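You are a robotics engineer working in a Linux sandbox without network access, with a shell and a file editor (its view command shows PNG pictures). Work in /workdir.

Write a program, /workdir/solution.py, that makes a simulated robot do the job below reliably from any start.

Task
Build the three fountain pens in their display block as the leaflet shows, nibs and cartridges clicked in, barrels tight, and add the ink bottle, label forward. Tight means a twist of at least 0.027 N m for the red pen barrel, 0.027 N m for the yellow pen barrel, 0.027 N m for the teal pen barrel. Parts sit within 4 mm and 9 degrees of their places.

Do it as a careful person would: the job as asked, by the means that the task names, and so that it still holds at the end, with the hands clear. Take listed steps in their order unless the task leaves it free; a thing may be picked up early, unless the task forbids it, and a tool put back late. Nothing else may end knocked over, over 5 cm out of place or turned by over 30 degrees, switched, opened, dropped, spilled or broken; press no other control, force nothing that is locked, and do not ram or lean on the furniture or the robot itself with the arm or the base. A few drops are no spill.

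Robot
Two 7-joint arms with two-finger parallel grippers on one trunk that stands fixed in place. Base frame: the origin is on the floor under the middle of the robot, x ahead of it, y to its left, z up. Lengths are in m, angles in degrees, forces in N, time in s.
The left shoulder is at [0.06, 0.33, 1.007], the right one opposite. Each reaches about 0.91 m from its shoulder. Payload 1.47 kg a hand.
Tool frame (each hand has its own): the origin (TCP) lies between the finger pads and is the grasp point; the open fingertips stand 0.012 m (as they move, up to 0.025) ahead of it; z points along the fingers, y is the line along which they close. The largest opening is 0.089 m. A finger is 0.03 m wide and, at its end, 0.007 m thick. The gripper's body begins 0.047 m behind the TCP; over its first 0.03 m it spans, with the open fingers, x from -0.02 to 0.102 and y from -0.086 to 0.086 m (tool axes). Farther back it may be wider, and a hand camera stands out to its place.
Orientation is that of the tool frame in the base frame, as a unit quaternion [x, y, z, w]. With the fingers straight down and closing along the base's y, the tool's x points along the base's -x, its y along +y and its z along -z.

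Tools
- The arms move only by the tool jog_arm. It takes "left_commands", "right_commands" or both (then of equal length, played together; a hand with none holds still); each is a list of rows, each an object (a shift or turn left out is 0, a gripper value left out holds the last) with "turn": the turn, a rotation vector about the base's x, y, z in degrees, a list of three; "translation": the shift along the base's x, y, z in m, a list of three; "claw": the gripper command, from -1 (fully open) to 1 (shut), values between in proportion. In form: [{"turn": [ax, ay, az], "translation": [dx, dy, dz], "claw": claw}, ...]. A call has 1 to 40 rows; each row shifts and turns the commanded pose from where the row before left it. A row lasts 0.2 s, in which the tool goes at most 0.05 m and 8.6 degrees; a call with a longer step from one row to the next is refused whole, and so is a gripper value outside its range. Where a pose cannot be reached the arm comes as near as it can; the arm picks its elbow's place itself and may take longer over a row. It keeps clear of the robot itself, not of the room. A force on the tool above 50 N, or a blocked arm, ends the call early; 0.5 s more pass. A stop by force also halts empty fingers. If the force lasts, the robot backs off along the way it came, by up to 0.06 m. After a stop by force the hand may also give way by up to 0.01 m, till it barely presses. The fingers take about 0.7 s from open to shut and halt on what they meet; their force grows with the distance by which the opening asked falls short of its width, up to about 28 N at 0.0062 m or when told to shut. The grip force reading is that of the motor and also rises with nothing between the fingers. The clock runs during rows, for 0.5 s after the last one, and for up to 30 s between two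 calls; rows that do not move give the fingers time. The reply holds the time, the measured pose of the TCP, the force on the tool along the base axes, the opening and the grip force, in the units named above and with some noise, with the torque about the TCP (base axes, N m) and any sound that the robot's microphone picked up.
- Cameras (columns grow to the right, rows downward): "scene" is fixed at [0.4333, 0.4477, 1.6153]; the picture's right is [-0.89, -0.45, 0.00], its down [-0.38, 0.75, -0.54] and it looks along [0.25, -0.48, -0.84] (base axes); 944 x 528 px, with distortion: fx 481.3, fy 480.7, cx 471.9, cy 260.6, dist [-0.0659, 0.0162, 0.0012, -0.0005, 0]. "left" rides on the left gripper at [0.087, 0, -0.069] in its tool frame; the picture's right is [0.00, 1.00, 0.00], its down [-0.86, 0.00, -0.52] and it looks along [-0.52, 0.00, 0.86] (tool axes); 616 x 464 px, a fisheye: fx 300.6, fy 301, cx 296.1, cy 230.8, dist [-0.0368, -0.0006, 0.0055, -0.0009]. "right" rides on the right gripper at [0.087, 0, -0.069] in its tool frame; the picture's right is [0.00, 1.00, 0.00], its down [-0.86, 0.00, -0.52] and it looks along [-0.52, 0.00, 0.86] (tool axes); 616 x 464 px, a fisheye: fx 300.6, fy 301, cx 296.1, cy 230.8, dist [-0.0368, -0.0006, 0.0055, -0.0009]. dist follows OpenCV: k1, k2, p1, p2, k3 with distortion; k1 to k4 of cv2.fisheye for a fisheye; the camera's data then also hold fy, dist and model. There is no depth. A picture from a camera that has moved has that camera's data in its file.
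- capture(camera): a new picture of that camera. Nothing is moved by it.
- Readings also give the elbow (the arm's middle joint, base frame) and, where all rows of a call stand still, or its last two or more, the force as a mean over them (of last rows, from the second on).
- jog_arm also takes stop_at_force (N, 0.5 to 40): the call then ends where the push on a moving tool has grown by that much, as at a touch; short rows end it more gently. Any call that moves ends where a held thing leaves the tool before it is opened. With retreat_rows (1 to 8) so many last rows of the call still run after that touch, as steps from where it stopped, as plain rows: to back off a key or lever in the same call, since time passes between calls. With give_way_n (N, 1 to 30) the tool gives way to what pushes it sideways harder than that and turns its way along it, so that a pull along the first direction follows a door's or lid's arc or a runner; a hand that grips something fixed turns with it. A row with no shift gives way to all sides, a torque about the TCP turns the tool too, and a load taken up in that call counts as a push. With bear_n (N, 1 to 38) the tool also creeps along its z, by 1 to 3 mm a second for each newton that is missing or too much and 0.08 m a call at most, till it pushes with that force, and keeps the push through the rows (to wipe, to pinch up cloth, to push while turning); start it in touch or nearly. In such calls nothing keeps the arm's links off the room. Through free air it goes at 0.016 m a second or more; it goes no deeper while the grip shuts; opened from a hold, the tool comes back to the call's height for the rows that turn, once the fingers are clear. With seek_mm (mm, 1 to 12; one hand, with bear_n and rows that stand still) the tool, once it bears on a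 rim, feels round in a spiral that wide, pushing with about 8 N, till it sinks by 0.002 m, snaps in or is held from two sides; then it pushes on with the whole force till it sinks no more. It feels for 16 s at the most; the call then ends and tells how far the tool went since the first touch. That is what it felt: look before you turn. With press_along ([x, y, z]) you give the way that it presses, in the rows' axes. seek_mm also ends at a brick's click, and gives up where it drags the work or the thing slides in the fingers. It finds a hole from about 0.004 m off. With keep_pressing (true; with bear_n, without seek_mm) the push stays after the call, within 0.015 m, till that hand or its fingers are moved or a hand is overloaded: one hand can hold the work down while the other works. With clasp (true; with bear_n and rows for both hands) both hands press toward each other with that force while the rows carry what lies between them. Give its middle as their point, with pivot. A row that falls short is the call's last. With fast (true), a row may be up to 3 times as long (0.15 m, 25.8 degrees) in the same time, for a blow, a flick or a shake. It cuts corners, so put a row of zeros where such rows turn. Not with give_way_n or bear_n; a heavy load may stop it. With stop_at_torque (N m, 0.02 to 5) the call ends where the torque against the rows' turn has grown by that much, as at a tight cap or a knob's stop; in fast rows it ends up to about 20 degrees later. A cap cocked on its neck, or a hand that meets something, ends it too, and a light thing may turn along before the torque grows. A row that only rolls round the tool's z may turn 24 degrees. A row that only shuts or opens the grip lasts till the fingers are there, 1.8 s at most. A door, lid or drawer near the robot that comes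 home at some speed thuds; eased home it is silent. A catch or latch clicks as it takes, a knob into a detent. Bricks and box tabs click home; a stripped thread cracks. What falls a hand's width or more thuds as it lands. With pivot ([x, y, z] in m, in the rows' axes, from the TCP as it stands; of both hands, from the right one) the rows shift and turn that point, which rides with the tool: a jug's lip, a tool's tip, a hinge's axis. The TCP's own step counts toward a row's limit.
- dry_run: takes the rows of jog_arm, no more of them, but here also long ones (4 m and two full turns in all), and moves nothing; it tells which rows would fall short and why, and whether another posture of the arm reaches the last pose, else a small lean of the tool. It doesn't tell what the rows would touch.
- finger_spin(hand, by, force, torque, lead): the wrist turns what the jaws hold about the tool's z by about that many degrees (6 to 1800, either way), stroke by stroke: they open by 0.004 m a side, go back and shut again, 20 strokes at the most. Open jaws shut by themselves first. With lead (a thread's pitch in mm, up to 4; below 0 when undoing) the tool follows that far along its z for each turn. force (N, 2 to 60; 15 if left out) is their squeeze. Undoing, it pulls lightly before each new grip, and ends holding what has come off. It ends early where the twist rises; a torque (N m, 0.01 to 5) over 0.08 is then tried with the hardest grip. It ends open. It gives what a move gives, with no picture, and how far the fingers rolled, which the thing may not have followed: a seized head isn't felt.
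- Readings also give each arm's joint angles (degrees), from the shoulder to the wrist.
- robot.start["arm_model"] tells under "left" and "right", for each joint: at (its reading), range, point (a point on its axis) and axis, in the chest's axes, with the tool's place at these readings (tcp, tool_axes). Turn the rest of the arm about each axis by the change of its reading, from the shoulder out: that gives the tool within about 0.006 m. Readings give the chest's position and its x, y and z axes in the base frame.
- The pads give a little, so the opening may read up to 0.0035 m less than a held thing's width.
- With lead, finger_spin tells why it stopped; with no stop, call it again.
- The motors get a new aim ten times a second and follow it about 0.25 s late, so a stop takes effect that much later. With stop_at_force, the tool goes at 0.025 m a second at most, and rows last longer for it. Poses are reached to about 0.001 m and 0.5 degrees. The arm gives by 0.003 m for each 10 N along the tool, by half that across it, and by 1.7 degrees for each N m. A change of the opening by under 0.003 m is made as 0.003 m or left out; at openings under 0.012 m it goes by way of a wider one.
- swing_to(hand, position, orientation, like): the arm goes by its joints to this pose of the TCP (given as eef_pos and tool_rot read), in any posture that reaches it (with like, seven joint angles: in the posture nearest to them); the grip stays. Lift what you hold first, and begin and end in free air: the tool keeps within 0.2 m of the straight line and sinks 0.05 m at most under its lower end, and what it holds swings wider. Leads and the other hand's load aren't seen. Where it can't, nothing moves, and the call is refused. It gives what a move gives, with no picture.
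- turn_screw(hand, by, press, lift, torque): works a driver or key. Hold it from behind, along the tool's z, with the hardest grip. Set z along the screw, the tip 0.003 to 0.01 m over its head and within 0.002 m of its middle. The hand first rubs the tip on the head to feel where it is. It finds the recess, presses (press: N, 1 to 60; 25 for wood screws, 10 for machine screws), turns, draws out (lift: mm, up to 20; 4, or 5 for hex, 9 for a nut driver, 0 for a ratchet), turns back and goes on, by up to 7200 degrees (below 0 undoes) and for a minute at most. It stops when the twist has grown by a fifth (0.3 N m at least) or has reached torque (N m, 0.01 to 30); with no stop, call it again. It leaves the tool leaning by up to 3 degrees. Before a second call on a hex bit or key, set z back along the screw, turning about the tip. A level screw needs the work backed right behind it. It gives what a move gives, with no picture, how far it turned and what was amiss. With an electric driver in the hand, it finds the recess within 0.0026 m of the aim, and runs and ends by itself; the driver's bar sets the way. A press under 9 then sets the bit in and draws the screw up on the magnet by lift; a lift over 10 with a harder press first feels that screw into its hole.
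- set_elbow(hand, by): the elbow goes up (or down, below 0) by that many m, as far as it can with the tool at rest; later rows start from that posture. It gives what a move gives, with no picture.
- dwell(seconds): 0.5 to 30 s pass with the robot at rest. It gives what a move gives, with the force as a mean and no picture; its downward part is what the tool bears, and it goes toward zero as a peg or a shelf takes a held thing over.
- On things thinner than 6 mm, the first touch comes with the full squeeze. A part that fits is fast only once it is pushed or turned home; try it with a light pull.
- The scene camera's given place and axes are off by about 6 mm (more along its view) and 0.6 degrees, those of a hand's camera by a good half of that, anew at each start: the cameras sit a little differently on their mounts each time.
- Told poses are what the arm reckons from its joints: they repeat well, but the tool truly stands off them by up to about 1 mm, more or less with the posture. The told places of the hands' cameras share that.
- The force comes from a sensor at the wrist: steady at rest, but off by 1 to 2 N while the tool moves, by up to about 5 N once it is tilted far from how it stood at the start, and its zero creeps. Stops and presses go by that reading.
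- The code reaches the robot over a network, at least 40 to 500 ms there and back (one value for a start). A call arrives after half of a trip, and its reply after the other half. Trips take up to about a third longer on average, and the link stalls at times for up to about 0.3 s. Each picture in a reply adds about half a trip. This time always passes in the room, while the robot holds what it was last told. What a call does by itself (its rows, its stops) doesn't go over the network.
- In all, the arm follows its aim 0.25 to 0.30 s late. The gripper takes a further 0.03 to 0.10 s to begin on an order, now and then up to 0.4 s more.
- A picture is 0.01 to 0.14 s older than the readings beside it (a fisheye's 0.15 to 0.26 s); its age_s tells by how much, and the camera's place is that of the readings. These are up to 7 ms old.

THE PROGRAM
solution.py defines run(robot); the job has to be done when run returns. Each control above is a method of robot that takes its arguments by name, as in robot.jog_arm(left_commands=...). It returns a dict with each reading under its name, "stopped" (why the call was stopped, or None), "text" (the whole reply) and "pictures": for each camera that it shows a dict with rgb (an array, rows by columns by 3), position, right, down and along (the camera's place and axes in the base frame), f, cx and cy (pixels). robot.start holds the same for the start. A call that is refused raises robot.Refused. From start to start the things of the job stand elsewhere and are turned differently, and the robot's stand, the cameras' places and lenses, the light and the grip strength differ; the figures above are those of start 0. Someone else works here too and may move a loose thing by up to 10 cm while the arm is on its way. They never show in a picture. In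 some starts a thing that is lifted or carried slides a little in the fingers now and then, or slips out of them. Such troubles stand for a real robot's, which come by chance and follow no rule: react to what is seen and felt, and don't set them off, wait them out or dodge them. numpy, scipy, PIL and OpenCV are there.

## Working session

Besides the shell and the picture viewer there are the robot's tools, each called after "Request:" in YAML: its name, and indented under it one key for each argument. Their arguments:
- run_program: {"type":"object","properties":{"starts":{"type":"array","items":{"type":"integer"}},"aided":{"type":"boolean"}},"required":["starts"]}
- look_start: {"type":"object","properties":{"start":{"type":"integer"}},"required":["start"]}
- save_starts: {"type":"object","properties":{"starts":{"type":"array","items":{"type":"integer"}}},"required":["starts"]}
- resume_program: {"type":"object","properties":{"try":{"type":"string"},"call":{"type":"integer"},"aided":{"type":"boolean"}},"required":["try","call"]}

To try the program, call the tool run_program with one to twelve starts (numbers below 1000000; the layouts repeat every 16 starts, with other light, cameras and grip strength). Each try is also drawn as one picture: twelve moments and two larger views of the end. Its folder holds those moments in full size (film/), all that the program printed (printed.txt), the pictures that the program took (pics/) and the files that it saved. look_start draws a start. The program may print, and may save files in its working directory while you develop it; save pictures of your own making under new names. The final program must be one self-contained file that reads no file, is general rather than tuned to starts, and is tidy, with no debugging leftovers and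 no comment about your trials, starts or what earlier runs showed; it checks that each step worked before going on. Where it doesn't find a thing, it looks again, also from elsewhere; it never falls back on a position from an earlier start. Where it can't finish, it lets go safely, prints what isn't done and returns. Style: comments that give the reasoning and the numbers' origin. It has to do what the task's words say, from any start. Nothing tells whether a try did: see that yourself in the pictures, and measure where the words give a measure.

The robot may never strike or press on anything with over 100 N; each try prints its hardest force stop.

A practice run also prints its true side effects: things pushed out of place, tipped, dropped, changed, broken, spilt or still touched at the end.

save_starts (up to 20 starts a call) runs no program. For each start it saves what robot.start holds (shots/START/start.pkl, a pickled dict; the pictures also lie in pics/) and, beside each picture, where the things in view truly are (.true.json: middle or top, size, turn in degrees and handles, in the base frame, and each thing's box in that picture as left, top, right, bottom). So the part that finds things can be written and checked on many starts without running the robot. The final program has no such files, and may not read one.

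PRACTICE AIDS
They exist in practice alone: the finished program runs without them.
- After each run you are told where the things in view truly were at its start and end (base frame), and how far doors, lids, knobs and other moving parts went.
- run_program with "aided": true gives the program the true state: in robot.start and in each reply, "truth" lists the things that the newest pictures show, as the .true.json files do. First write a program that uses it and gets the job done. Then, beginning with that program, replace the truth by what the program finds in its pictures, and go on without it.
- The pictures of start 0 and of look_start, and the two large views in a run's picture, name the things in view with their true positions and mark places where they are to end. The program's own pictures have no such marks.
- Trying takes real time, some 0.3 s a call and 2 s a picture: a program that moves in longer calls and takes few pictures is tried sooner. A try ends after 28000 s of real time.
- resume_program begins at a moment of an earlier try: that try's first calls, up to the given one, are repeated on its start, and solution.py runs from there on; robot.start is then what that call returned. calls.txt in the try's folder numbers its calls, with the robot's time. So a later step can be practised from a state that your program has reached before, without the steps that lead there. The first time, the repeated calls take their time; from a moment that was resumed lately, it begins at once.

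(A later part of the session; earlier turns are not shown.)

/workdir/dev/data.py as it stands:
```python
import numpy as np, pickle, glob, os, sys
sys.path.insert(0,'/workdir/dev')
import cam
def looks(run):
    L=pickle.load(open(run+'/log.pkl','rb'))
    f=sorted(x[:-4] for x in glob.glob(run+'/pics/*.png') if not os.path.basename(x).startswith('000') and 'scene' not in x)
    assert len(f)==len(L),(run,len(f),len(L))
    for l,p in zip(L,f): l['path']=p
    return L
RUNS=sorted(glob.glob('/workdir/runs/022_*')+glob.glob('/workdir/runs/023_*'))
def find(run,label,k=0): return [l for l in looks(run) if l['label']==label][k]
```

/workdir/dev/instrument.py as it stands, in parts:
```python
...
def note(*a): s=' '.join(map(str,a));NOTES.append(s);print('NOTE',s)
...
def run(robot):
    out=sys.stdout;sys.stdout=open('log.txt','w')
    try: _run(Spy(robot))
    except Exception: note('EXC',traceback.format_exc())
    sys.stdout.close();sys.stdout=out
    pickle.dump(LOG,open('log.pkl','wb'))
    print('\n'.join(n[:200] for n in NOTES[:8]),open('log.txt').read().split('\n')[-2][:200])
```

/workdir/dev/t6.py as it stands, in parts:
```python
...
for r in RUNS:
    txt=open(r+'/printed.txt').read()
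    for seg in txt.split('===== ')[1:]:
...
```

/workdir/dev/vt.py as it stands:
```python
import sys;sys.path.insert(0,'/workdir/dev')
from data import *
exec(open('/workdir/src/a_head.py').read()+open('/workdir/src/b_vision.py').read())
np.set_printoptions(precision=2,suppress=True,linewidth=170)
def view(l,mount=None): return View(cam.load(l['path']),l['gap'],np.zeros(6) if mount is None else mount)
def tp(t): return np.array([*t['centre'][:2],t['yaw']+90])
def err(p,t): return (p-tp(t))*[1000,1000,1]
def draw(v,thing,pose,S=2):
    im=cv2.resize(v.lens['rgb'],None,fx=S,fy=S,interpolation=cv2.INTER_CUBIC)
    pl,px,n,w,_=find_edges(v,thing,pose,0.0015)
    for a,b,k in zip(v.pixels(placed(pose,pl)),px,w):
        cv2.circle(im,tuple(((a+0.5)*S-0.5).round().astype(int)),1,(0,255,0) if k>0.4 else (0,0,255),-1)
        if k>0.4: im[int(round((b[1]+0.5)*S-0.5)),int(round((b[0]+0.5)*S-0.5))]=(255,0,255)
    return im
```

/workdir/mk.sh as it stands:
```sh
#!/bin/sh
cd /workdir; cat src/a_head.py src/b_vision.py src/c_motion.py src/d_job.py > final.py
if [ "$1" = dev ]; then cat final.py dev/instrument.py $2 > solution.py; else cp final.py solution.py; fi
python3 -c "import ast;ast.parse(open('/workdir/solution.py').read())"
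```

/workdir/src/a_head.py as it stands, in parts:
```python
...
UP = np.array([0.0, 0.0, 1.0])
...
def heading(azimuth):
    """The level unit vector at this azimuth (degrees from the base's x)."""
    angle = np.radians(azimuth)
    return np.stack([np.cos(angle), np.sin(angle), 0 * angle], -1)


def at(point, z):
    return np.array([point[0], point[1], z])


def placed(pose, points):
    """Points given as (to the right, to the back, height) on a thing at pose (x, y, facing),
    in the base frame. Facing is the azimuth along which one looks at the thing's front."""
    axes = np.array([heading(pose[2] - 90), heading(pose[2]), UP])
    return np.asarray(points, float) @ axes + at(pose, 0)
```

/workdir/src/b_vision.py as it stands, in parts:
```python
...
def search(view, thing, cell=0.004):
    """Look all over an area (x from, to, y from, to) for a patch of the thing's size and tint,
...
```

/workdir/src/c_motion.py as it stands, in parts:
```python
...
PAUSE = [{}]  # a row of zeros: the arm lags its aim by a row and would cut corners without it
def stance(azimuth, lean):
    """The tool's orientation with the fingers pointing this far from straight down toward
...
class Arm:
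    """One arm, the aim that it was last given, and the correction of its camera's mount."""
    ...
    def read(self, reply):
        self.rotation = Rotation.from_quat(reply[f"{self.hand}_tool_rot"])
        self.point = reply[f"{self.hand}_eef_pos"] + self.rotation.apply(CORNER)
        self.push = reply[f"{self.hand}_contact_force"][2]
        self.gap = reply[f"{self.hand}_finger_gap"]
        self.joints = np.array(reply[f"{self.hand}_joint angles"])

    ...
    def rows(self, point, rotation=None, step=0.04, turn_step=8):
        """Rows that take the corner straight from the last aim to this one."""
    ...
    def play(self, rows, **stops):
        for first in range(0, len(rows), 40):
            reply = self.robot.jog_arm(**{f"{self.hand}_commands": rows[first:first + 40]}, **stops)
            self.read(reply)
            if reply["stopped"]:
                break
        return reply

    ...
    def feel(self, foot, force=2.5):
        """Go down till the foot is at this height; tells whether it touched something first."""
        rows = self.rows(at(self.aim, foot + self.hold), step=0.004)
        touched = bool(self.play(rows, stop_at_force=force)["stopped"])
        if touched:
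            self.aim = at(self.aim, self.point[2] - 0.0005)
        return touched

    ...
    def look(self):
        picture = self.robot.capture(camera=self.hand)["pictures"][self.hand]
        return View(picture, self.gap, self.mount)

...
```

Request:
run_program:
  starts: [32,37,38,42]
  aided: true

```text
start 32: the program ran to its end; ended at 842 s after 443 calls; force stops 0; side effects: none; picture: runs/025_start32/film.png
truly, at the start (base frame, m): pen display block middle [0.775, 0.008, 0.756], turned -94.0 degrees; red pen cap middle [0.712, 0.273, 0.775], turned -105.0 degrees; yellow pen cap middle [0.697, 0.215, 0.775], turned -105.0 degrees; teal pen cap middle [0.727, 0.331, 0.775], turned -105.0 degrees; square ink bottle middle [0.578, -0.17, 0.77], turned -58.0 degrees; red nib unit middle [0.637, 0.231, 0.785], turned -105.0 degrees; red ink cartridge middle [0.705, -0.338, 0.769], turned -84.0 degrees; red pen barrel middle [0.758, -0.272, 0.785], turned -84.0 degrees; yellow nib unit middle [0.668, 0.347, 0.785], turned -105.0 degrees; yellow ink cartridge middle [0.699, -0.278, 0.769], turned -84.0 degrees; yellow pen barrel middle [0.765, -0.331, 0.785], turned -84.0 degrees; teal nib unit middle [0.652, 0.289, 0.785], turned -105.0 degrees; teal ink cartridge middle [0.692, -0.219, 0.769], turned -84.0 degrees; teal pen barrel middle [0.752, -0.212, 0.785], turned -84.0 degrees
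truly, at the end (base frame, m): pen display block middle [0.775, 0.008, 0.756], turned -94.0 degrees; red pen cap middle [0.779, 0.098, 0.781], turned -92.0 degrees; yellow pen cap middle [0.774, 0.038, 0.781], turned -92.0 degrees; teal pen cap middle [0.771, -0.022, 0.781], turned -92.0 degrees; square ink bottle middle [0.77, -0.078, 0.78], turned -94.0 degrees; red nib unit middle [0.78, 0.098, 0.808], turned -93.0 degrees; red pen barrel middle [0.78, 0.098, 0.858], turned -57.0 degrees; yellow nib unit middle [0.775, 0.038, 0.808], turned -93.0 degrees; yellow pen barrel middle [0.775, 0.038, 0.858], turned -54.0 degrees; teal nib unit middle [0.772, -0.022, 0.808], turned -91.0 degrees; teal ink cartridge middle [0.772, -0.022, 0.836], turned -67.0 degrees; teal pen barrel middle [0.772, -0.022, 0.858], turned -65.0 degrees; pen parts rack middle [0.685, 0.282, 0.765], turned -104.0 degrees; pen parts rack middle [0.729, -0.276, 0.75], turned -84.0 degrees
 Done.

start 37: the program ran to its end; ended at 979 s after 452 calls; force stops 0; side effects: none; picture: runs/025_start37/film.png
truly, at the start (base frame, m): pen display block middle [0.792, 0.004, 0.756], turned -102.0 degrees; red pen cap middle [0.634, 0.202, 0.775], turned -71.0 degrees; yellow pen cap middle [0.653, 0.145, 0.775], turned -71.0 degrees; teal pen cap middle [0.615, 0.259, 0.775], turned -71.0 degrees; square ink bottle middle [0.575, -0.245, 0.77], turned -49.0 degrees; red nib unit middle [0.595, 0.125, 0.785], turned -71.0 degrees; red ink cartridge middle [0.682, -0.353, 0.769], turned -107.0 degrees; red pen barrel middle [0.756, -0.312, 0.785], turned -107.0 degrees; yellow nib unit middle [0.556, 0.239, 0.785], turned -71.0 degrees; yellow ink cartridge middle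 [0.699, -0.295, 0.769], turned -107.0 degrees; yellow pen barrel middle [0.739, -0.37, 0.785], turned -107.0 degrees; teal nib unit middle [0.576, 0.182, 0.785], turned -71.0 degrees; teal ink cartridge middle [0.716, -0.238, 0.769], turned -107.0 degrees; teal pen barrel middle [0.773, -0.255, 0.785], turned -107.0 degrees; pen parts rack middle [0.727, -0.304, 0.75], turned -107.0 degrees
truly, at the end (base frame, m): pen display block middle [0.792, 0.004, 0.756], turned -102.0 degrees; red pen cap middle [0.81, 0.093, 0.781], turned -97.0 degrees; yellow pen cap middle [0.797, 0.033, 0.781], turned -103.0 degrees; teal pen cap middle [0.785, -0.025, 0.781], turned -100.0 degrees; square ink bottle middle [0.774, -0.079, 0.78], turned -103.0 degrees; red nib unit middle [0.811, 0.092, 0.808], turned -102.0 degrees; red pen barrel middle [0.811, 0.092, 0.858], turned -78.0 degrees; yellow nib unit middle [0.798, 0.033, 0.808], turned -104.0 degrees; yellow pen barrel middle [0.798, 0.033, 0.858], turned -82.0 degrees; teal nib unit middle [0.786, -0.026, 0.808], turned -99.0 degrees; teal ink cartridge middle [0.786, -0.026, 0.836], turned -90.0 degrees; teal pen barrel middle [0.786, -0.026, 0.858], turned -88.0 degrees; pen parts rack middle [0.606, 0.192, 0.765], turned -71.0 degrees; pen parts rack middle [0.728, -0.304, 0.75], turned -107.0 degrees
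UNFINISHED ink bottle add_bottle it was not between the fingers Done.

start 38: the program ran to its end; ended at 995 s after 547 calls; force stops 0; side effects: none; picture: runs/025_start38/film.png
truly, at the start (base frame, m): pen display block middle [0.767, -0.022, 0.756], turned -113.0 degrees; red pen cap middle [0.685, 0.245, 0.775], turned -91.0 degrees; yellow pen cap middle [0.684, 0.185, 0.775], turned -91.0 degrees; teal pen cap middle [0.686, 0.305, 0.775], turned -91.0 degrees; square ink bottle middle [0.57, -0.24, 0.77], turned -80.0 degrees; red nib unit middle [0.622, 0.186, 0.785], turned -91.0 degrees; red ink cartridge middle [0.735, -0.347, 0.769], turned -68.0 degrees; red pen barrel middle [0.768, -0.268, 0.785], turned -68.0 degrees; yellow nib unit middle [0.624, 0.306, 0.785], turned -91.0 degrees; yellow ink cartridge middle [0.712, -0.291, 0.769], turned -68.0 degrees; yellow pen barrel middle [0.79, -0.324, 0.785], turned -68.0 degrees; teal nib unit middle [0.623, 0.246, 0.785], turned -91.0 degrees; teal ink cartridge middle [0.69, -0.235, 0.769], turned -68.0 degrees; teal pen barrel middle [0.745, -0.213, 0.785], turned -68.0 degrees; pen parts rack middle [0.656, 0.246, 0.765], turned -91.0 degrees
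truly, at the end (base frame, m): pen display block middle [0.767, -0.022, 0.756], turned -113.0 degrees; red pen cap middle [0.8, 0.062, 0.781], turned -110.0 degrees; yellow pen cap middle [0.777, 0.007, 0.781], turned -108.0 degrees; teal pen cap middle [0.754, -0.049, 0.781], turned -112.0 degrees; square ink bottle middle [0.734, -0.101, 0.78], turned -113.0 degrees; red nib unit middle [0.802, 0.061, 0.808], turned -109.0 degrees; red pen barrel middle [0.802, 0.061, 0.858], turned -41.0 degrees; yellow nib unit middle [0.778, 0.007, 0.808], turned -109.0 degrees; yellow pen barrel middle [0.778, 0.007, 0.858], turned -40.0 degrees; teal nib unit middle [0.755, -0.05, 0.808], turned -114.0 degrees; teal ink cartridge middle [0.755, -0.05, 0.836], turned -57.0 degrees; teal pen barrel middle [0.755, -0.05, 0.858], turned -56.0 degrees; pen parts rack middle [0.655, 0.244, 0.765], turned -91.0 degrees; pen parts rack middle [0.74, -0.28, 0.75], turned -68.0 degrees
UNFINISHED teal cap add_part it does not sink to the socket's floor
UNFINISHED yellow cap add_part the left hand fell short Done.

start 42: the program ran to its end; ended at 881 s after 509 calls; force stops 0; side effects: none; picture: runs/025_start42/film.png
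truly, at the start (base frame, m): pen display block middle [0.696, -0.012, 0.756], turned -97.0 degrees; red pen cap middle [0.646, 0.237, 0.775], turned -87.0 degrees; yellow pen cap middle [0.649, 0.177, 0.775], turned -87.0 degrees; teal pen cap middle [0.642, 0.296, 0.775], turned -87.0 degrees; square ink bottle middle [0.55, -0.202, 0.77], turned -77.0 degrees; red nib unit middle [0.588, 0.173, 0.785], turned -87.0 degrees; red ink cartridge middle [0.706, -0.311, 0.769], turned -105.0 degrees; red pen barrel middle [0.779, -0.269, 0.785], turned -105.0 degrees; yellow nib unit middle [0.58, 0.293, 0.785], turned -87.0 degrees; yellow ink cartridge middle [0.721, -0.254, 0.769], turned -105.0 degrees; yellow pen barrel middle [0.764, -0.327, 0.785], turned -105.0 degrees; teal nib unit middle [0.584, 0.233, 0.785], turned -87.0 degrees; teal ink cartridge middle [0.737, -0.196, 0.769], turned -105.0 degrees; teal pen barrel middle [0.795, -0.211, 0.785], turned -105.0 degrees; pen parts rack middle [0.617, 0.235, 0.765], turned -87.0 degrees
truly, at the end (base frame, m): pen display block middle [0.696, -0.012, 0.756], turned -97.0 degrees; red pen cap middle [0.705, 0.078, 0.781], turned -91.0 degrees; yellow pen cap middle [0.698, 0.018, 0.781], turned -97.0 degrees; teal pen cap middle [0.692, -0.042, 0.781], turned -93.0 degrees; square ink bottle middle [0.686, -0.097, 0.78], turned -97.0 degrees; red nib unit middle [0.707, 0.078, 0.808], turned -91.0 degrees; red pen barrel middle [0.707, 0.078, 0.858], turned -72.0 degrees; yellow nib unit middle [0.699, 0.018, 0.808], turned -94.0 degrees; yellow pen barrel middle [0.699, 0.018, 0.858], turned -74.0 degrees; teal nib unit middle [0.693, -0.042, 0.808], turned -93.0 degrees; teal ink cartridge middle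 [0.693, -0.042, 0.836], turned -84.0 degrees; teal pen barrel middle [0.693, -0.042, 0.858], turned -84.0 degrees; pen parts rack middle [0.616, 0.232, 0.765], turned -88.0 degrees; pen parts rack middle [0.75, -0.265, 0.75], turned -104.0 degrees
UNFINISHED teal cap add_part it does not sink to the socket's floor Done.
```

```bash
cd /workdir; f(){ sed 's/ M \[[^]]*\]//; s/add_part\///; s/insert\///' | cut -c1-175; }; for s in 38 42; do grep -B30 -m1 "UNFINISHED teal cap" runs/025_start$s/log.txt | f | awk 'NR<16||NR>27'; echo; done; grep -B4 -A1 "UNFINISHED yellow cap" runs/025_start38/log.txt | f; echo; grep -B12 -A12 "UNFINISHED ink" runs/025_start37/log.txt | f
```

```text
seat_cap l 107.0 p [ 0.755  -0.0482  0.8114] foot 0.7656 e [0.  0.2 2.1] F [-1.1, -1.2, -0.1] g 0.0168 27.6 q [28 56  1 66 -1 29  0]  
seat_cap l 108.1 p [ 0.755  -0.0481  0.8116] foot 0.7658 e [0.1 0.3 2.3] F [-1.6, -1.4, -0.2] g 0.0168 28.0 q [28 56  1 66 -1 29  0]  
seat_cap l 110.0 p [ 0.755  -0.0482  0.8109] foot 0.7651 e [0.1 0.2 1.6] F [-0.4, -1.0, 0.7] g 0.0168 27.8 q [30 56 -2 66 -1 28  5]  
seat_cap l 111.1 p [ 0.755  -0.0484  0.8098] foot 0.7640 e [ 0.1 -0.1  0.5] F [-0.5, -0.6, 0.5] g 0.0168 27.9 q [33 56 -6 66 -1 29 11]  
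seat_cap l 112.1 p [ 0.7552 -0.0483  0.8112] foot 0.7654 e [0.2 0.1 1.4] F [-0.2, -1.7, 0.3] g 0.0168 27.3 q [28 55  1 66 -1 28  0]  
seat_cap/feel l 113.5 p [ 0.7549 -0.0483  0.8036] foot 0.7578 e [-0.   0.1  5.8] F [-0.1, -1.0, 0.9] g 0.0168 27.6 q [28 56  1 66 -1 27  0] STOP 
seat_cap l 114.6 p [ 0.7549 -0.0483  0.8036] foot 0.7578 e [0.  0.  3.5] F [-1.7, 0.2, 4.2] g 0.0168 27.9 q [28 56  1 66 -1 27  0]  
seat_cap l 115.7 p [ 0.755  -0.0483  0.8036] foot 0.7578 e [ 0.1 -0.   3.5] F [-1.7, 0.1, 4.2] g 0.0168 27.4 q [28 56  1 66 -1 27  0]  
seat_cap l 116.8 p [ 0.7549 -0.0489  0.8038] foot 0.7580 e [-0.  -0.6  3.7] F [-2.4, 0.0, 4.3] g 0.0168 27.6 q [30 56 -2 66 -1 28  5]  
seat_cap l 117.9 p [ 0.7549 -0.0487  0.8038] foot 0.7580 e [ 0.  -0.4  3.7] F [-1.5, 0.0, 4.3] g 0.0168 27.9 q [26 56  4 66 -1 28 -5]  
seat_cap l 119.2 p [ 0.7549 -0.0483  0.8036] foot 0.7578 e [-0.   0.   3.5] F [-1.6, 0.3, 4.2] g 0.0168 27.7 q [33 56 -5 66 -1 28 11]  
seat_cap l 120.5 p [ 0.7548 -0.0492  0.8038] foot 0.7580 e [-0.1 -0.9  3.7] F [-1.2, -0.7, 3.8] g 0.0168 27.5 q [ 23  57   7  66   0  28 -10]  
seat_cap l 121.4 p [ 0.7547 -0.0482  0.8033] foot 0.7575 e [-0.2  0.1 -0.5] F [-0.8, -1.0, 0.1] g 0.0168 28.3 q [28 56  1 66 -1 28  0]  
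seat_cap/feel l 122.6 p [ 0.7548 -0.0481  0.8036] foot 0.7578 e [-0.1  0.2  5.8] F [-0.2, -1.2, 0.9] g 0.0168 27.8 q [28 56  1 67 -1 27  0] STOP 
seat_cap l 123.7 p [ 0.7548 -0.0481  0.8036] foot 0.7578 e [0.  0.  3.5] F [-1.7, -0.1, 4.3] g 0.0168 28.0 q [28 56  1 66 -1 27  0]  
seat_cap l 139.5 p [ 0.7553 -0.0495  0.8039] foot 0.7581 e [ 0.1 -1.1  3.6] F [-2.9, -1.5, 3.3] g 0.0168 27.9 q [ 23  57   7  65  -1  29 -10]  
seat_cap l 140.4 p [ 0.7555 -0.048   0.8038] foot 0.7580 e [ 0.3  0.4 -0.1] F [-2.3, -1.3, 1.4] g 0.0168 27.9 q [28 56  1 66 -1 28  0]  
seat_cap/feel l 141.6 p [ 0.7556 -0.0481  0.8038] foot 0.7580 e [0.3 0.3 6. ] F [-0.7, -1.5, 0.8] g 0.0168 28.3 q [28 56  1 67 -1 27  0] STOP 
NOTE UNFINISHED teal cap add_part it does not sink to the socket's floor

seat_cap l 78.3 p [ 0.6926 -0.0432  0.8045] foot 0.7579 e [0.5 0.2 3.3] F [-1.5, 1.9, 4.8] g 0.0168 27.7 q [ 42  45 -14  88  16  19  -5]  
seat_cap l 79.3 p [ 0.6926 -0.0432  0.8045] foot 0.7579 e [0.5 0.2 3.3] F [-1.3, 1.7, 4.1] g 0.0168 27.7 q [ 36  44  -6  88  16  19 -16]  
seat_cap l 80.5 p [ 0.6927 -0.0426  0.8045] foot 0.7579 e [0.6 0.8 3.3] F [-1.3, 2.1, 5.0] g 0.0168 27.6 q [ 45  46 -17  88  15  19   1]  
seat_cap l 81.7 p [ 0.6926 -0.0434  0.8046] foot 0.7580 e [0.5 0.  3.4] F [-1.3, 1.7, 4.1] g 0.0168 28.0 q [ 32  44  -2  88  16  19 -21]  
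seat_cap l 82.5 p [ 0.6921 -0.0433  0.8046] foot 0.7580 e [0.  0.1 0. ] F [0.1, 1.2, 1.1] g 0.0168 27.3 q [ 38  44  -9  88  16  18 -10]  
seat_cap/feel l 83.7 p [ 0.6922 -0.0433  0.8046] foot 0.7580 e [0.1 0.1 6. ] F [0.0, 0.8, 0.9] g 0.0168 27.9 q [ 38  44  -9  88  16  18 -10] STOP 
seat_cap l 84.7 p [ 0.6924 -0.0433  0.8046] foot 0.7580 e [ 0.2 -0.   3.5] F [-1.3, 1.3, 4.2] g 0.0168 28.1 q [ 38  44  -9  88  16  18 -10]  
seat_cap l 85.7 p [ 0.6925 -0.0433  0.8046] foot 0.7580 e [ 0.3 -0.   3.5] F [-1.0, 1.3, 4.1] g 0.0168 27.3 q [ 38  44  -9  88  16  18 -10]  
seat_cap l 86.7 p [ 0.6926 -0.0432  0.8044] foot 0.7578 e [0.4 0.1 3.3] F [-1.1, 1.9, 4.6] g 0.0168 28.1 q [ 42  45 -13  88  15  18  -4]  
seat_cap l 87.7 p [ 0.6926 -0.0432  0.8045] foot 0.7579 e [0.4 0.  3.4] F [-1.3, 1.5, 4.2] g 0.0168 28.1 q [ 35  44  -6  88  15  18 -15]  
seat_cap l 88.9 p [ 0.6928 -0.0425  0.8045] foot 0.7579 e [0.6 0.8 3.4] F [-1.2, 2.3, 5.1] g 0.0168 27.6 q [ 45  45 -16  88  14  19   2]  
seat_cap l 90.2 p [ 0.6928 -0.0434  0.8048] foot 0.7582 e [ 0.6 -0.1  3.7] F [-1.3, 1.2, 4.6] g 0.0168 27.8 q [ 32  44  -2  88  15  19 -20]  
seat_cap l 91.1 p [ 0.6922 -0.0432  0.805 ] foot 0.7584 e [-0.   0.1  0.2] F [0.1, 0.5, 0.5] g 0.0168 27.9 q [38 44 -9 88 14 19 -9]  
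seat_cap/feel l 92.2 p [ 0.6927 -0.0433  0.8048] foot 0.7582 e [0.5 0.  6.2] F [0.3, 0.2, 0.9] g 0.0168 27.9 q [38 44 -9 88 14 18 -9] STOP 
seat_cap l 93.2 p [ 0.6931 -0.0433  0.8048] foot 0.7582 e [ 0.3 -0.1  3.5] F [-1.3, 1.3, 4.2] g 0.0168 27.9 q [38 44 -9 88 14 18 -9]  
seat_cap l 107.2 p [ 0.6932 -0.0435  0.8047] foot 0.7581 e [0.2 0.1 3.1] F [-1.6, 1.5, 4.3] g 0.0168 28.1 q [ 31  44  -1  88  13  19 -18]  
seat_cap l 108.0 p [ 0.6927 -0.0433  0.8047] foot 0.7581 e [-0.4  0.3  0. ] F [-0.3, 1.1, 1.0] g 0.0168 28.3 q [37 44 -8 88 12 19 -8]  
seat_cap/feel l 109.0 p [ 0.6932 -0.0433  0.8047] foot 0.7581 e [0.1 0.3 6.1] F [-0.1, 0.5, 0.4] g 0.0168 27.7 q [37 44 -7 88 12 19 -8] STOP 
NOTE UNFINISHED teal cap add_part it does not sink to the socket's floor

sight/stand_off l 195.1 p [0.7059 0.0376 0.8504] foot 0.8040 e [ 0.2 -0.1  0.4] F [0.1, -0.4, 0.7] g 0.0168 28.0 q [29 35 -5 96  6 19 -4]  
  SEARCH Block [  0.7661  -0.0223 -22.6668] 1.0
  LOC 21 Block True [  0.7661  -0.0223 -22.6668] err [-0.9 -0.3  0.3]
insert l 197.1 p [0.7789 0.0044 0.8296] foot 0.7833 e [ 1.3 -0.9  3.3] F [0.1, -0.7, 1.8] g 0.0168 28.6 q [27 53 -4 68  6 29 -3]  
NOTE UNFINISHED yellow cap add_part the left hand fell short
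put_back/sight/stand_off l 200.1 p [0.6005 0.1899 0.8692] foot 0.8228 e [-1.5  1.5 -3.2] F [0.4, -0.5, 0.6] g 0.0164 27.9 q [ 42   9 -27 131 -12  12  24]  

add_bottle/release r 910.5 p [ 0.7882 -0.0259  0.915 ] foot 0.9150 e [ 0.6 -0.2  0.1] F [0.6, 0.4, 0.1] g 0.0604 0.0 q [ 41  43 -22  82  40  14 -27]  
add_bottle/face_label/find/go_home r 914.2 p [ 0.555  -0.3004  0.995 ] foot 0.9950 e [-0.  -0.4  0. ] F [0.4, -0.4, 0.1] g 0.0604 0.0 q [ 60 -16 -52 124 -20  47  18]  
add_bottle/face_label/find r 915.3 p [ 0.555  -0.3004  0.995 ] foot 0.9950 e [ 0.  -0.4  0. ] F [0.4, -0.2, 0.1] g 0.0604 0.0 q [ 60 -16 -52 124 -20  47  18]  
  SEARCH Bottle [  0.5753  -0.2431 -49.5803] 0.71
  LOC 41 Bottle True [  0.5753  -0.2431 -49.5803] err [  0.3   1.9 -90.6]
add_bottle/face_label/sight/stand_off r 919.3 p [ 0.5069 -0.3017  0.8595] foot 0.8595 e [ 0.4 -0.1 -0.5] F [0.6, 0.7, 0.4] g 0.0604 0.0 q [ 73 -37 -84 151 -35  14 -24]  
  SEARCH Bottle [  0.5754  -0.2456 -49.0971] 0.69
  LOC 42 Bottle True [ 0.5754 -0.2456 40.9029] err [ 0.4 -0.6 -0.1]
  LABEL True
add_bottle/pick r 922.4 p [ 0.5691 -0.2506  0.8102] foot 0.8102 e [-0.3  0.3  0.2] F [0.5, 0.3, 0.9] g 0.0604 0.1 q [ 113  -32 -115  140  -33    2  -20]  
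add_bottle/pick/feel r 925.6 p [ 0.5687 -0.2509  0.7654] foot 0.7654 e [-0.5 -0.1 -0.6] F [0.6, 0.5, 0.3] g 0.0604 0.1 q [ 126  -34 -130  139  -34   -5  -20]  
add_bottle/pick r 927.2 p [ 0.5687 -0.2507  0.7656] foot 0.7656 e [-0.6  0.1 -0.4] F [0.4, 0.5, 0.2] g 0.0 19.1 q [ 126  -34 -130  139  -34   -5  -20]  
NOTE UNFINISHED ink bottle add_bottle it was not between the fingers
ink bottle: it was not between the fingers
release l 928.6 p [0.5546 0.2997 0.9952] foot 0.9952 e [-0.4 -0.7 -0.1] F [0.0, -0.5, 0.3] g 0.0364 0.0 q [  4 -10   0 125  -2  45   5]  
release r 930.1 p [ 0.5687 -0.2507  0.7656] foot 0.7656 e [0. 0. 0.] F [0.3, 0.5, 0.4] g 0.03 0.0 q [ 126  -34 -130  139  -34   -5  -20]  
go_home r 934.1 p [ 0.5558 -0.3001  0.9951] foot 0.9951 e [ 0.8 -0.1  0.1] F [0.0, -0.1, 0.0] g 0.03 0.1 q [ 65 -18 -56 124 -24  48  21]  
add_bottle/release r 935.4 p [ 0.5557 -0.3001  0.995 ] foot 0.9950 e [ 0.5 -0.1 -0. ] F [0.2, 0.0, 0.0] g 0.06 0.2 q [ 65 -18 -56 124 -24  48  21]  
add_bottle/face_label/find r 936.5 p [ 0.5557 -0.3001  0.995 ] foot 0.9950 e [ 0.7 -0.1 -0. ] F [0.0, 0.1, -0.1] g 0.06 0.0 q [ 65 -18 -56 124 -24  48  21]  
  SEARCH Bottle [  0.535   -0.3103 -50.8387] 0.35
  LOC 43 Bottle False [ 0.5754 -0.2456 40.9029] err [40.4 67.4 -0.1]
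add_bottle/face_label/find r 939.2 p [ 0.5805 -0.1204  0.9953] foot 0.9953 e [ 0.5 -0.4  0.3] F [0.6, -0.2, 0.2] g 0.06 0.0 q [ 71   1 -46 115 -13  42  33]  
  SEARCH Bottle [  0.5317  -0.3142 -47.9259] 0.57
  LOC 44 Bottle True [ 0.5317 -0.3142 42.0741] err [-3.3 -1.2  1.1]
add_bottle/face_label/sight/stand_off r 943.4 p [ 0.4643 -0.3744  0.8604] foot 0.8604 e [-0.4  0.4  0.4] F [0.5, 0.4, 0.5] g 0.06 0.0 q [ 58 -59 -83 152 -52  33 -26]  
```

```bash
cd /workdir; for s in 32 42; do awk '/===== yellow barrel tighten/{p=1} /===== teal barrel/{p=0} p' runs/025_start$s/log.txt | tail -11 | cut -c1-210; echo; done; for s in 32 37 38 42; do awk '/=====/{if(n)printf "%s ",n; n=0} /^tighten\/screw_down\/release|screw_down\/release/{n++} END{print ""}' runs/025_start$s/log.txt; done
```

```text
tighten/screw_down l 630.5 p [0.7778 0.0387 0.8616] foot 0.8616 e [0.4 0.1 0.7] F [0.2, 2.0, 1.3] M [-0.26, -0.01, 0.01] g 0.0159 11.3 q [-18  63  54  73 -14  32 -53]  
tighten/screw_down/release l 631.5 p [0.7777 0.0387 0.8607] foot 0.8607 e [ 0.3  0.1 -0.2] F [0.3, 1.3, -1.2] M [-0.24, -0.01, -0.08] g 0.0284 0.0 q [-18  63  54  73 -14  32 -53]  
tighten/screw_down l 634.5 p [0.7773 0.0384 0.8611] foot 0.8611 e [-0.1 -0.2  0.1] F [-0.1, 1.2, -1.8] M [-0.03, -0.17, -0.12] g 0.0284 0.1 q [ 56  58 -44  74  -4  31  62]  
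tighten/screw_down l 638.1 p [0.778  0.0388 0.8618] foot 0.8618 e [0.5 0.3 1.2] F [0.3, 2.1, 1.5] M [-0.24, -0.02, 0.0] g 0.0159 11.5 q [-18  64  55  73 -16  32 -51]  
tighten/screw_down/release l 639.2 p [0.7773 0.0383 0.8599] foot 0.8599 e [-0.1 -0.2 -0.7] F [0.3, 1.2, -1.3] M [-0.23, -0.02, -0.08] g 0.0284 0.1 q [-18  64  55  73 -16  32 -52]  
tighten/screw_down l 642.0 p [0.7774 0.0389 0.8615] foot 0.8615 e [-0.1  0.4  0.5] F [0.4, 2.2, -1.8] M [-0.11, -0.15, -0.17] g 0.0284 0.0 q [ 56  58 -44  73  -3  32  62]  
tighten/screw_down l 643.5 p [0.7773 0.0378 0.8613] foot 0.8613 e [-0.1 -0.8  0.2] F [-0.1, 1.5, -0.3] M [-0.05, -0.22, -0.15] g 0.0157 10.5 q [ 56  58 -44  73  -4  32  62]  
tighten/screw_down l 644.7 p [0.7775 0.0377 0.8612] foot 0.8612 e [ 0.1 -0.9  0.5] F [0.3, 1.5, -0.5] M [-0.06, -0.19, -0.12] g 0.0157 11.3 q [ 55  54 -41  79  -4  24  56] STOP ['stopped in row 4 (left hand): t
tighten/screw_down l 646.1 p [0.7769 0.0376 0.8612] foot 0.8612 e [-0.6 -0.2  0. ] F [0.1, 1.9, -1.6] M [0.07, -0.18, -0.11] g 0.0157 11.1 q [ 56  59 -45  71  -3  35  64]  
tighten/screw_down/release l 647.2 p [0.7769 0.0376 0.8612] foot 0.8612 e [-0.6 -0.2  0. ] F [0.0, 1.5, -1.8] M [-0.05, -0.17, -0.14] g 0.0281 0.1 q [ 56  59 -45  71  -3  35  64]  
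tighten l 649.4 p [0.7771 0.0382 0.9145] foot 0.9145 e [-0.4 -0.3 -0.5] F [0.3, 1.5, -2.3] M [-0.21, -0.17, -0.14] g 0.0281 0.0 q [ 17  37   5  90 -10   8   7]  

tighten/screw_down l 667.0 p [0.7001 0.0156 0.8616] foot 0.8616 e [-0.   0.2  0.1] F [-0.6, 0.7, 2.4] M [-0.16, -0.03, -0.01] g 0.016 7.9 q [ 17  38   1  88  59  42 -97]  
tighten/screw_down/release l 668.0 p [0.7    0.0158 0.8604] foot 0.8604 e [-0.1  0.4 -1.1] F [-0.8, 0.8, 0.4] M [-0.05, -0.06, 0.02] g 0.0275 0.0 q [ 17  38   1  88  59  42 -97]  
tighten/screw_down l 671.1 p [0.7006 0.0149 0.8617] foot 0.8617 e [ 0.5 -0.4  0.4] F [-0.6, 0.7, 0.2] M [-0.07, -0.05, -0.08] g 0.0275 0.0 q [ 84  73 -75  88  45  36  39]  
tighten/screw_down l 675.3 p [0.7003 0.0149 0.8613] foot 0.8613 e [-0.1 -0.3  0.3] F [-0.5, 0.6, 2.8] M [-0.08, -0.03, 0.05] g 0.0155 7.3 q [ 17  38   1  88  59  42 -97]  
tighten/screw_down/release l 676.3 p [0.7004 0.0151 0.8603] foot 0.8603 e [ 0.1 -0.1 -0.7] F [-1.0, 1.0, 0.2] M [-0.09, -0.08, 0.02] g 0.0279 0.1 q [ 17  38   1  88  59  42 -97]  
tighten/screw_down l 679.3 p [0.6998 0.0158 0.8609] foot 0.8609 e [-0.4  0.4 -0.1] F [-0.2, 1.1, 0.4] M [-0.11, 0.02, -0.11] g 0.0279 0.0 q [ 84  72 -74  89  43  36  39]  
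tighten/screw_down l 680.7 p [0.6999 0.0158 0.8608] foot 0.8608 e [-0.2  0.3 -0.2] F [-0.4, 0.8, 0.4] M [-0.09, 0.0, -0.1] g 0.0155 7.7 q [ 84  72 -74  89  43  36  39]  
tighten/screw_down l 681.9 p [0.6997 0.0161 0.8608] foot 0.8608 e [-0.3  0.6  0.2] F [-0.7, 1.3, 0.8] M [-0.06, -0.01, -0.07] g 0.0155 8.0 q [ 85  69 -71  93  47  30  30] STOP ['stopped in row 3 (left hand): th
tighten/screw_down l 683.3 p [0.7    0.0163 0.8605] foot 0.8605 e [ 0.2  0.2 -0.3] F [-0.6, 1.2, 0.5] M [-0.05, -0.03, -0.11] g 0.0155 8.5 q [ 84  74 -76  86  43  40  43]  
tighten/screw_down/release l 684.3 p [0.7    0.0162 0.8605] foot 0.8605 e [ 0.2  0.1 -0.3] F [-0.5, 1.0, 0.7] M [-0.12, 0.01, -0.13] g 0.0283 0.0 q [ 84  74 -76  86  43  40  43]  
tighten l 686.8 p [0.7006 0.015  0.9144] foot 0.9144 e [ 0.4 -0.3 -0.6] F [-0.5, 1.0, 0.3] M [-0.09, -0.03, -0.1] g 0.0283 0.1 q [ 54  31 -27 102  54   8 -41]  

13 15 15 
16 17 16 
16 16 13 
13 13 13 
```

```bash
cd /workdir/dev; python3 - <<'E'
from vt import *
for s in (32,37,38,42):
  L=looks('/workdir/runs/025_start%d'%s)
  for i,l in enumerate(L):
    if l['hold']>0 and 'cap' in l['step']:
        n=l['step'].split()[0]+' pen cap';x=l['truth'][n];B=l['truth']['pen display block'];f=x['yaw']+90
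        d=np.array(x['centre'][:2])+0.0015*heading(f)[:2]-l['p'][:2]
        print(s,i,n,l['label'][-18:],'slide %.1f'%((x['foot_top_z'][0]-l['p'][2]+l['hold'])*1000),'tilt',x['tilt'],'yaw',x['yaw']-B['yaw'],'off(right,back)',np.array([d@heading(f-90)[:2],d@heading(f)[:2]])*1000)
E
cat > t9.py <<'E'
from vt import *
import re
def arr(l,k): return np.array(re.search(r' '+k+r' \[([^\]]*)\]',l).group(1).replace(',',' ').split(),float)
A=[];Bq=[]
for r in sorted(glob.glob('/workdir/runs/023_*')):
    txt=open(r+'/printed.txt').read().split('\n');cur=[]
    for i,l in enumerate(txt):
        if l.startswith('stroke'):
            o=txt[i+1] if txt[i+1].startswith('open') else txt[i+2];cur.append((l,o))
        if l.startswith('NOTE screwed'):
            half=int(l.split()[4]);side=1 if l.split()[2]=='left' else -1;p=arr(cur[0][0],'p');az=np.degrees(np.arctan2(p[1]-0.33*side,p[0]-0.06))-half
            c=np.sqrt(0.5);z=c*heading(az)-c*UP;x=c*heading(az)+c*UP;cor=-0.015*x+0.0243*z
            for k,(a,b) in enumerate(cur):
                dM=arr(a,'M')-arr(b,'M');dF=arr(a,'F')-arr(b,'F');M=dM+np.cross(-cor,dF)
                v=[M[2],-M@z/c,M@heading(az),dF@heading(az+90)]
                if k==len(cur)-1: Bq.append(v)
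                elif (k+1)*2*half<1000: A.append(v)
            cur=[]
np.set_printoptions(precision=3)
for X in (A,Bq): print(len(X));print(np.percentile(X,[0,5,25,50,75,95,100],axis=0).T)
E
python3 t9.py
```

```text
32 16 teal pen cap _part/insert/sight slide 0.2 tilt 0 yaw 0.0 off(right,back) [ 0.34 -0.36]
32 18 yellow pen cap _part/insert/sight slide 0.0 tilt 1 yaw 1.0 off(right,back) [-0.14 -0.  ]
32 20 red pen cap _part/insert/sight slide -2.7 tilt 1 yaw 1.0 off(right,back) [ 1.35 -0.48]
37 15 teal pen cap _part/insert/sight slide -1.7 tilt 1 yaw 0.0 off(right,back) [ 0.66 -0.76]
37 17 yellow pen cap _part/insert/sight slide -1.0 tilt 1 yaw 0.0 off(right,back) [-0.42 -1.  ]
37 19 red pen cap _part/insert/sight slide 0.1 tilt 1 yaw 4.0 off(right,back) [ 0.32 -0.5 ]
38 16 teal pen cap _part/insert/sight slide -0.2 tilt 0 yaw 0.0 off(right,back) [0.52 1.73]
38 17 teal pen cap art/put_back/sight slide -0.7 tilt 2 yaw 23.0 off(right,back) [0.04 0.87]
38 19 teal pen cap _part/insert/sight slide 0.3 tilt 0 yaw 0.0 off(right,back) [0.02 1.24]
38 21 yellow pen cap _part/insert/sight slide 0.0 tilt 1 yaw 0.0 off(right,back) [0.03 0.5 ]
38 22 yellow pen cap art/put_back/sight slide -0.8 tilt 2 yaw 34.0 off(right,back) [-0.41  0.07]
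38 24 yellow pen cap _part/insert/sight slide 0.8 tilt 1 yaw 3.0 off(right,back) [-0.41  1.08]
38 26 red pen cap _part/insert/sight slide -0.0 tilt 1 yaw 0.0 off(right,back) [-0.    0.91]
42 16 teal pen cap _part/insert/sight slide -0.4 tilt 1 yaw 0.0 off(right,back) [-1.06  1.18]
42 17 teal pen cap art/put_back/sight slide -0.4 tilt 1 yaw 9.0 off(right,back) [-0.17  0.48]
42 19 teal pen cap _part/insert/sight slide -1.3 tilt 1 yaw 0.0 off(right,back) [-0.81  0.92]
42 21 yellow pen cap _part/insert/sight slide -0.4 tilt 1 yaw 0.0 off(right,back) [-1.19 -0.7 ]
42 23 red pen cap _part/insert/sight slide -0.2 tilt 1 yaw 1.0 off(right,back) [-0.58 -0.57]
367
[[-0.061 -0.022 -0.009  0.001  0.014  0.034  0.088]
 [-0.071 -0.024 -0.002  0.013  0.028  0.055  0.118]
 [-0.114 -0.058 -0.027 -0.01   0.01   0.039  0.119]
 [-1.264 -0.643 -0.284 -0.104  0.058  0.288  0.647]]
35
[[-0.015  0.01   0.05   0.078  0.096  0.111  0.123]
 [-0.005  0.009  0.044  0.067  0.093  0.123  0.138]
 [-0.09  -0.069 -0.019  0.007  0.025  0.067  0.069]
 [-1.25  -0.988 -0.337  0.056  0.36   0.925  1.113]]
```

```bash
cd /workdir; awk '$0~/^ *(5[0-9]|6[0-2])[ .:]/' runs/025_start42/calls.txt | cut -c1-160; head -3 runs/025_start42/calls.txt | cut -c1-200; grep -n "10[0-9]\.[0-9]\|11[0-9]\.[0-9]" runs/025_start38/calls.txt | cut -c1-120 | head -20; grep -m12 -n "7[0-9]\.[0-9]" runs/025_start42/calls.txt | cut -c1-120
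```

```text
50 76.3 s jog_arm
51 77.3 s jog_arm
52 78.3 s jog_arm
53 79.3 s jog_arm
54 80.5 s jog_arm
55 81.7 s jog_arm
56 82.5 s jog_arm
57 83.7 s jog_arm
58 84.7 s jog_arm
59 85.7 s jog_arm
60 86.7 s jog_arm
61 87.7 s jog_arm
62 88.9 s jog_arm
1 3.8 s swing_to
2 7.4 s swing_to
3 8.2 s jog_arm
66:66 100.7 s jog_arm
67:67 102.0 s jog_arm
68:68 103.4 s jog_arm
69:69 105.1 s jog_arm
70:70 107.0 s jog_arm
71:71 108.1 s jog_arm
72:72 110.0 s jog_arm
73:73 111.1 s jog_arm
74:74 112.1 s jog_arm
75:75 113.5 s jog_arm
76:76 114.6 s jog_arm
77:77 115.7 s jog_arm
78:78 116.8 s jog_arm
79:79 117.9 s jog_arm
80:80 119.2 s jog_arm
46:46 70.3 s jog_arm
47:47 71.9 s jog_arm
48:48 73.1 s jog_arm
49:49 75.3 s jog_arm
50:50 76.3 s jog_arm
51:51 77.3 s jog_arm
52:52 78.3 s jog_arm
53:53 79.3 s jog_arm
122:122 170.6 s jog_arm
123:123 171.7 s jog_arm
124:124 172.8 s jog_arm
125:125 173.6 s jog_arm
```

```bash
cd /workdir; grep -n " 197.1 \| 195.1 " runs/025_start38/calls.txt; grep -h "screw_down.*STOP" runs/025_*/log.txt | sed "s/.*STOP/STOP/" | cut -c1-140
cat > dev/x1.py <<'E'


def _run(robot):
    a=Arm(robot,'left');a.hold=0.046;B=TR['pen display block'];f=B['yaw']+90
    z=a.rotation.apply([0,0,1]);az=np.degrees(np.arctan2(z[1],z[0]));p0=a.point
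    def tr():
        a.look();x=TR['teal pen cap'];d=np.array(x['centre'][:2])+0.0015*heading(x['yaw']+90)[:2]-placed([*B['centre'][:2],f],(0.03,0,0))[:2]
        return x['foot_top_z'][0],x['yaw']-B['yaw'],x['tilt'],(np.array([d@heading(f-90)[:2],d@heading(f)[:2]])*1000).round(1)
    note('start',tr())
    out=[]
    for name,d in (('front',180),('left',90),('right',-90),('back',0)):
        for s in (0.0008,0.0016):
            a.play(a.rows(at(p0,0.761+a.hold))+PAUSE);a.play(a.rows(at(p0+s*heading(f+d),0.761+a.hold))+PAUSE)
            t=a.feel(0.753);out.append((name,s,round(a.foot,4)))
    note(out[:4]);note(out[4:])
E
./mk.sh dev dev/x1.py; sed -i 's/n\[:200\] for n in NOTES\[:8\]/n[:300] for n in NOTES[:12]/' dev/instrument.py; ./mk.sh dev dev/x1.py
```

```text
132:132 195.1 s jog_arm
134:134 197.1 s jog_arm
STOP ['stopped in row 4 (left hand): the torque grew by the amount asked; the commanded pose is now the measured one']
STOP ['stopped in row 4 (left hand): the torque grew by the amount asked; the commanded pose is now the measured one']
STOP ['stopped in row 3 (right hand): the torque grew by the amount asked; the commanded pose is now the measured one']
STOP ['stopped in row 3 (left hand): the torque grew by the amount asked; the commanded pose is now the measured one']
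STOP ['stopped in row 3 (left hand): the torque grew by the amount asked; the commanded pose is now the measured one']
STOP ['stopped in row 3 (right hand): the torque grew by the amount asked; the commanded pose is now the measured one']
STOP ['stopped in row 3 (left hand): the torque grew by the amount asked; the commanded pose is now the measured one']
STOP ['stopped in row 2 (left hand): the torque grew by the amount asked; the commanded pose is now the measured one']
STOP ['stopped in row 3 (right hand): the torque grew by the amount asked; the commanded pose is now the measured one']
STOP ['stopped in row 2 (left hand): the torque grew by the amount asked; the commanded pose is now the measured one']
STOP ['stopped in row 3 (left hand): the torque grew by the amount asked; the commanded pose is now the measured one']
STOP ['stopped in row 6 (right hand): the torque grew by the amount asked; the commanded pose is now the measured one']
```

Request:
resume_program:
  try: "025_start42"
  call: 57
  aided: true

```text
start 42: the program ran to its end; ended at 110 s after 25 calls; force stops 0; side effects: wj pen teal cap is still touched; picture: runs/026_start42/film.png
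truly, at the start (base frame, m): pen display block middle [0.696, -0.012, 0.756], turned -97.0 degrees; red pen cap middle [0.646, 0.237, 0.775], turned -87.0 degrees; yellow pen cap middle [0.649, 0.177, 0.775], turned -87.0 degrees; teal pen cap middle [0.642, 0.296, 0.775], turned -87.0 degrees; square ink bottle middle [0.55, -0.202, 0.77], turned -77.0 degrees; red nib unit middle [0.588, 0.173, 0.785], turned -87.0 degrees; red ink cartridge middle [0.706, -0.311, 0.769], turned -105.0 degrees; red pen barrel middle [0.779, -0.269, 0.785], turned -105.0 degrees; yellow nib unit middle [0.58, 0.293, 0.785], turned -87.0 degrees; yellow ink cartridge middle [0.721, -0.254, 0.769], turned -105.0 degrees; yellow pen barrel middle [0.764, -0.327, 0.785], turned -105.0 degrees; teal nib unit middle [0.584, 0.233, 0.785], turned -87.0 degrees; teal ink cartridge middle [0.737, -0.196, 0.769], turned -105.0 degrees; teal pen barrel middle [0.795, -0.211, 0.785], turned -105.0 degrees; pen parts rack middle [0.617, 0.235, 0.765], turned -87.0 degrees
truly, at the end (base frame, m): pen display block middle [0.696, -0.012, 0.756], turned -97.0 degrees; red pen cap middle [0.646, 0.236, 0.775], turned -87.0 degrees; yellow pen cap middle [0.649, 0.176, 0.775], turned -87.0 degrees; teal pen cap middle [0.692, -0.043, 0.789], turned -98.0 degrees; square ink bottle middle [0.55, -0.202, 0.77], turned -77.0 degrees; red nib unit middle [0.588, 0.173, 0.785], turned -87.0 degrees; red ink cartridge middle [0.706, -0.311, 0.769], turned -105.0 degrees; red pen barrel middle [0.779, -0.269, 0.785], turned -105.0 degrees; yellow ink cartridge middle [0.721, -0.254, 0.769], turned -105.0 degrees; yellow pen barrel middle [0.764, -0.327, 0.785], turned -105.0 degrees; teal ink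 cartridge middle [0.737, -0.196, 0.769], turned -105.0 degrees; teal pen barrel middle [0.795, -0.211, 0.785], turned -105.0 degrees; pen parts rack middle [0.75, -0.261, 0.75], turned -105.0 degrees; pen parts rack middle [0.617, 0.235, 0.765], turned -87.0 degrees; leaflet middle [1.028, 0.007, 0.873], turned -85.0 degrees
start (0.758, 0.0, 1, array([0.3, 1.2]))
[('front', 0.0008, np.float64(0.7587)), ('front', 0.0016, np.float64(0.7586)), ('left', 0.0008, np.float64(0.7587)), ('left', 0.0016, np.float64(0.7533))]
[('right', 0.0008, np.float64(0.7587)), ('right', 0.0016, np.float64(0.7589)), ('back', 0.0008, np.float64(0.7588)), ('back', 0.0016, np.float64(0.7587))] NOTE [('right', 0.0008, np.float64(0.7587)), ('right', 0.0016, np.float64(0.7589)), ('back', 0.0008, np.float64(0.7588)), ('back', 0.0016, np.float64(0.7587))]
```

```bash
cd /workdir; cat > dev/x1.py <<'E'


def _run(robot):
    a=Arm(robot,'left');a.hold=0.046;B=TR['pen display block'];f=B['yaw']+90
    z=a.rotation.apply([0,0,1]);az=np.degrees(np.arctan2(z[1],z[0]));p0=a.point
    A=np.array([heading(f-90),heading(f)])*1000
    for back in (0,-0.001):
      for tw in (-4,0,4):
        out=[]
        for s in (-0.0018,-0.0012,-0.0006,0,0.0006,0.0012):
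            a.play(a.rows(at(a.aim,0.776+a.hold),step=0.008)+PAUSE+a.rows(at(p0+s*heading(f-90)+back*heading(f),0.776+a.hold),stance(az+tw,30))+PAUSE)
            t=a.feel(0.753);d=A@(a.point-p0);out.append('(%.1f,%.1f)%d'%(d[0],d[1],round(a.foot*1000)))
        note(back,tw,*out)
E
./mk.sh dev dev/x1.py
```

```text
(no output)
```

Request:
resume_program:
  try: "025_start42"
  call: 57
  aided: true

```text
start 42: the program ran to its end; ended at 214 s after 72 calls; force stops 0; side effects: wj pen teal cap is still touched; picture: runs/027_start42/film.png
truly, at the start (base frame, m): pen display block middle [0.696, -0.012, 0.756], turned -97.0 degrees; red pen cap middle [0.646, 0.237, 0.775], turned -87.0 degrees; yellow pen cap middle [0.649, 0.177, 0.775], turned -87.0 degrees; teal pen cap middle [0.642, 0.296, 0.775], turned -87.0 degrees; square ink bottle middle [0.55, -0.202, 0.77], turned -77.0 degrees; red nib unit middle [0.588, 0.173, 0.785], turned -87.0 degrees; red ink cartridge middle [0.706, -0.311, 0.769], turned -105.0 degrees; red pen barrel middle [0.779, -0.269, 0.785], turned -105.0 degrees; yellow nib unit middle [0.58, 0.293, 0.785], turned -87.0 degrees; yellow ink cartridge middle [0.721, -0.254, 0.769], turned -105.0 degrees; yellow pen barrel middle [0.764, -0.327, 0.785], turned -105.0 degrees; teal nib unit middle [0.584, 0.233, 0.785], turned -87.0 degrees; teal ink cartridge middle [0.737, -0.196, 0.769], turned -105.0 degrees; teal pen barrel middle [0.795, -0.211, 0.785], turned -105.0 degrees; pen parts rack middle [0.617, 0.235, 0.765], turned -87.0 degrees
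truly, at the end (base frame, m): pen display block middle [0.696, -0.012, 0.756], turned -97.0 degrees; red pen cap middle [0.646, 0.236, 0.775], turned -87.0 degrees; teal pen cap middle [0.69, -0.043, 0.799], turned -97.0 degrees; square ink bottle middle [0.55, -0.202, 0.77], turned -77.0 degrees; red ink cartridge middle [0.706, -0.311, 0.769], turned -105.0 degrees; red pen barrel middle [0.779, -0.269, 0.785], turned -105.0 degrees; yellow ink cartridge middle [0.721, -0.254, 0.769], turned -105.0 degrees; yellow pen barrel middle [0.764, -0.327, 0.785], turned -105.0 degrees; teal ink cartridge middle [0.737, -0.196, 0.769], turned -105.0 degrees; teal pen barrel middle [0.795, -0.211, 0.785], turned -105.0 degrees; pen parts rack middle [0.75, -0.261, 0.75], turned -105.0 degrees; pen parts rack middle [0.617, 0.235, 0.765], turned -87.0 degrees; leaflet middle [1.028, 0.007, 0.873], turned -85.0 degrees
0 -4 (-0.5,-0.8)763 (-0.6,-0.0)754 (-0.3,-0.0)759 (-0.2,0.1)759 (0.7,-0.0)770 (-0.1,0.3)759
0 0 (-1.2,-0.0)753 (-1.3,-0.4)753 (-0.2,-0.3)759 (-0.3,-0.4)759 (1.1,-0.0)770 (0.3,0.4)768
0 4 (-1.3,0.1)758 (-0.9,-0.5)754 (-1.0,-0.1)754 (0.0,-0.3)754 (0.3,0.1)768 (0.1,0.4)759
-0.001 -4 (-0.7,-1.1)764 (-0.2,-1.2)759 (-0.3,-0.8)759 (-0.3,-0.9)759 (-0.1,-0.8)759 (-0.0,-0.8)758
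-0.001 0 (-1.0,-1.4)759 (-1.0,-1.1)753 (-0.9,-1.0)754 (-0.3,-0.9)759 (-0.1,-1.4)768 (0.8,-1.3)769
-0.001 4 (-1.4,-0.6)759 (-1.3,-0.9)758 (-0.8,-1.1)754 (-0.3,-1.2)759 (-0.1,-0.8)759 (0.2,-1.1)768 NOTE -0.001 4 (-1.4,-0.6)759 (-1.3,-0.9)758 (-0.8,-1.1)754 (-0.3,-1.2)759 (-0.1,-0.8)759 (0.2,-1.1)768
```

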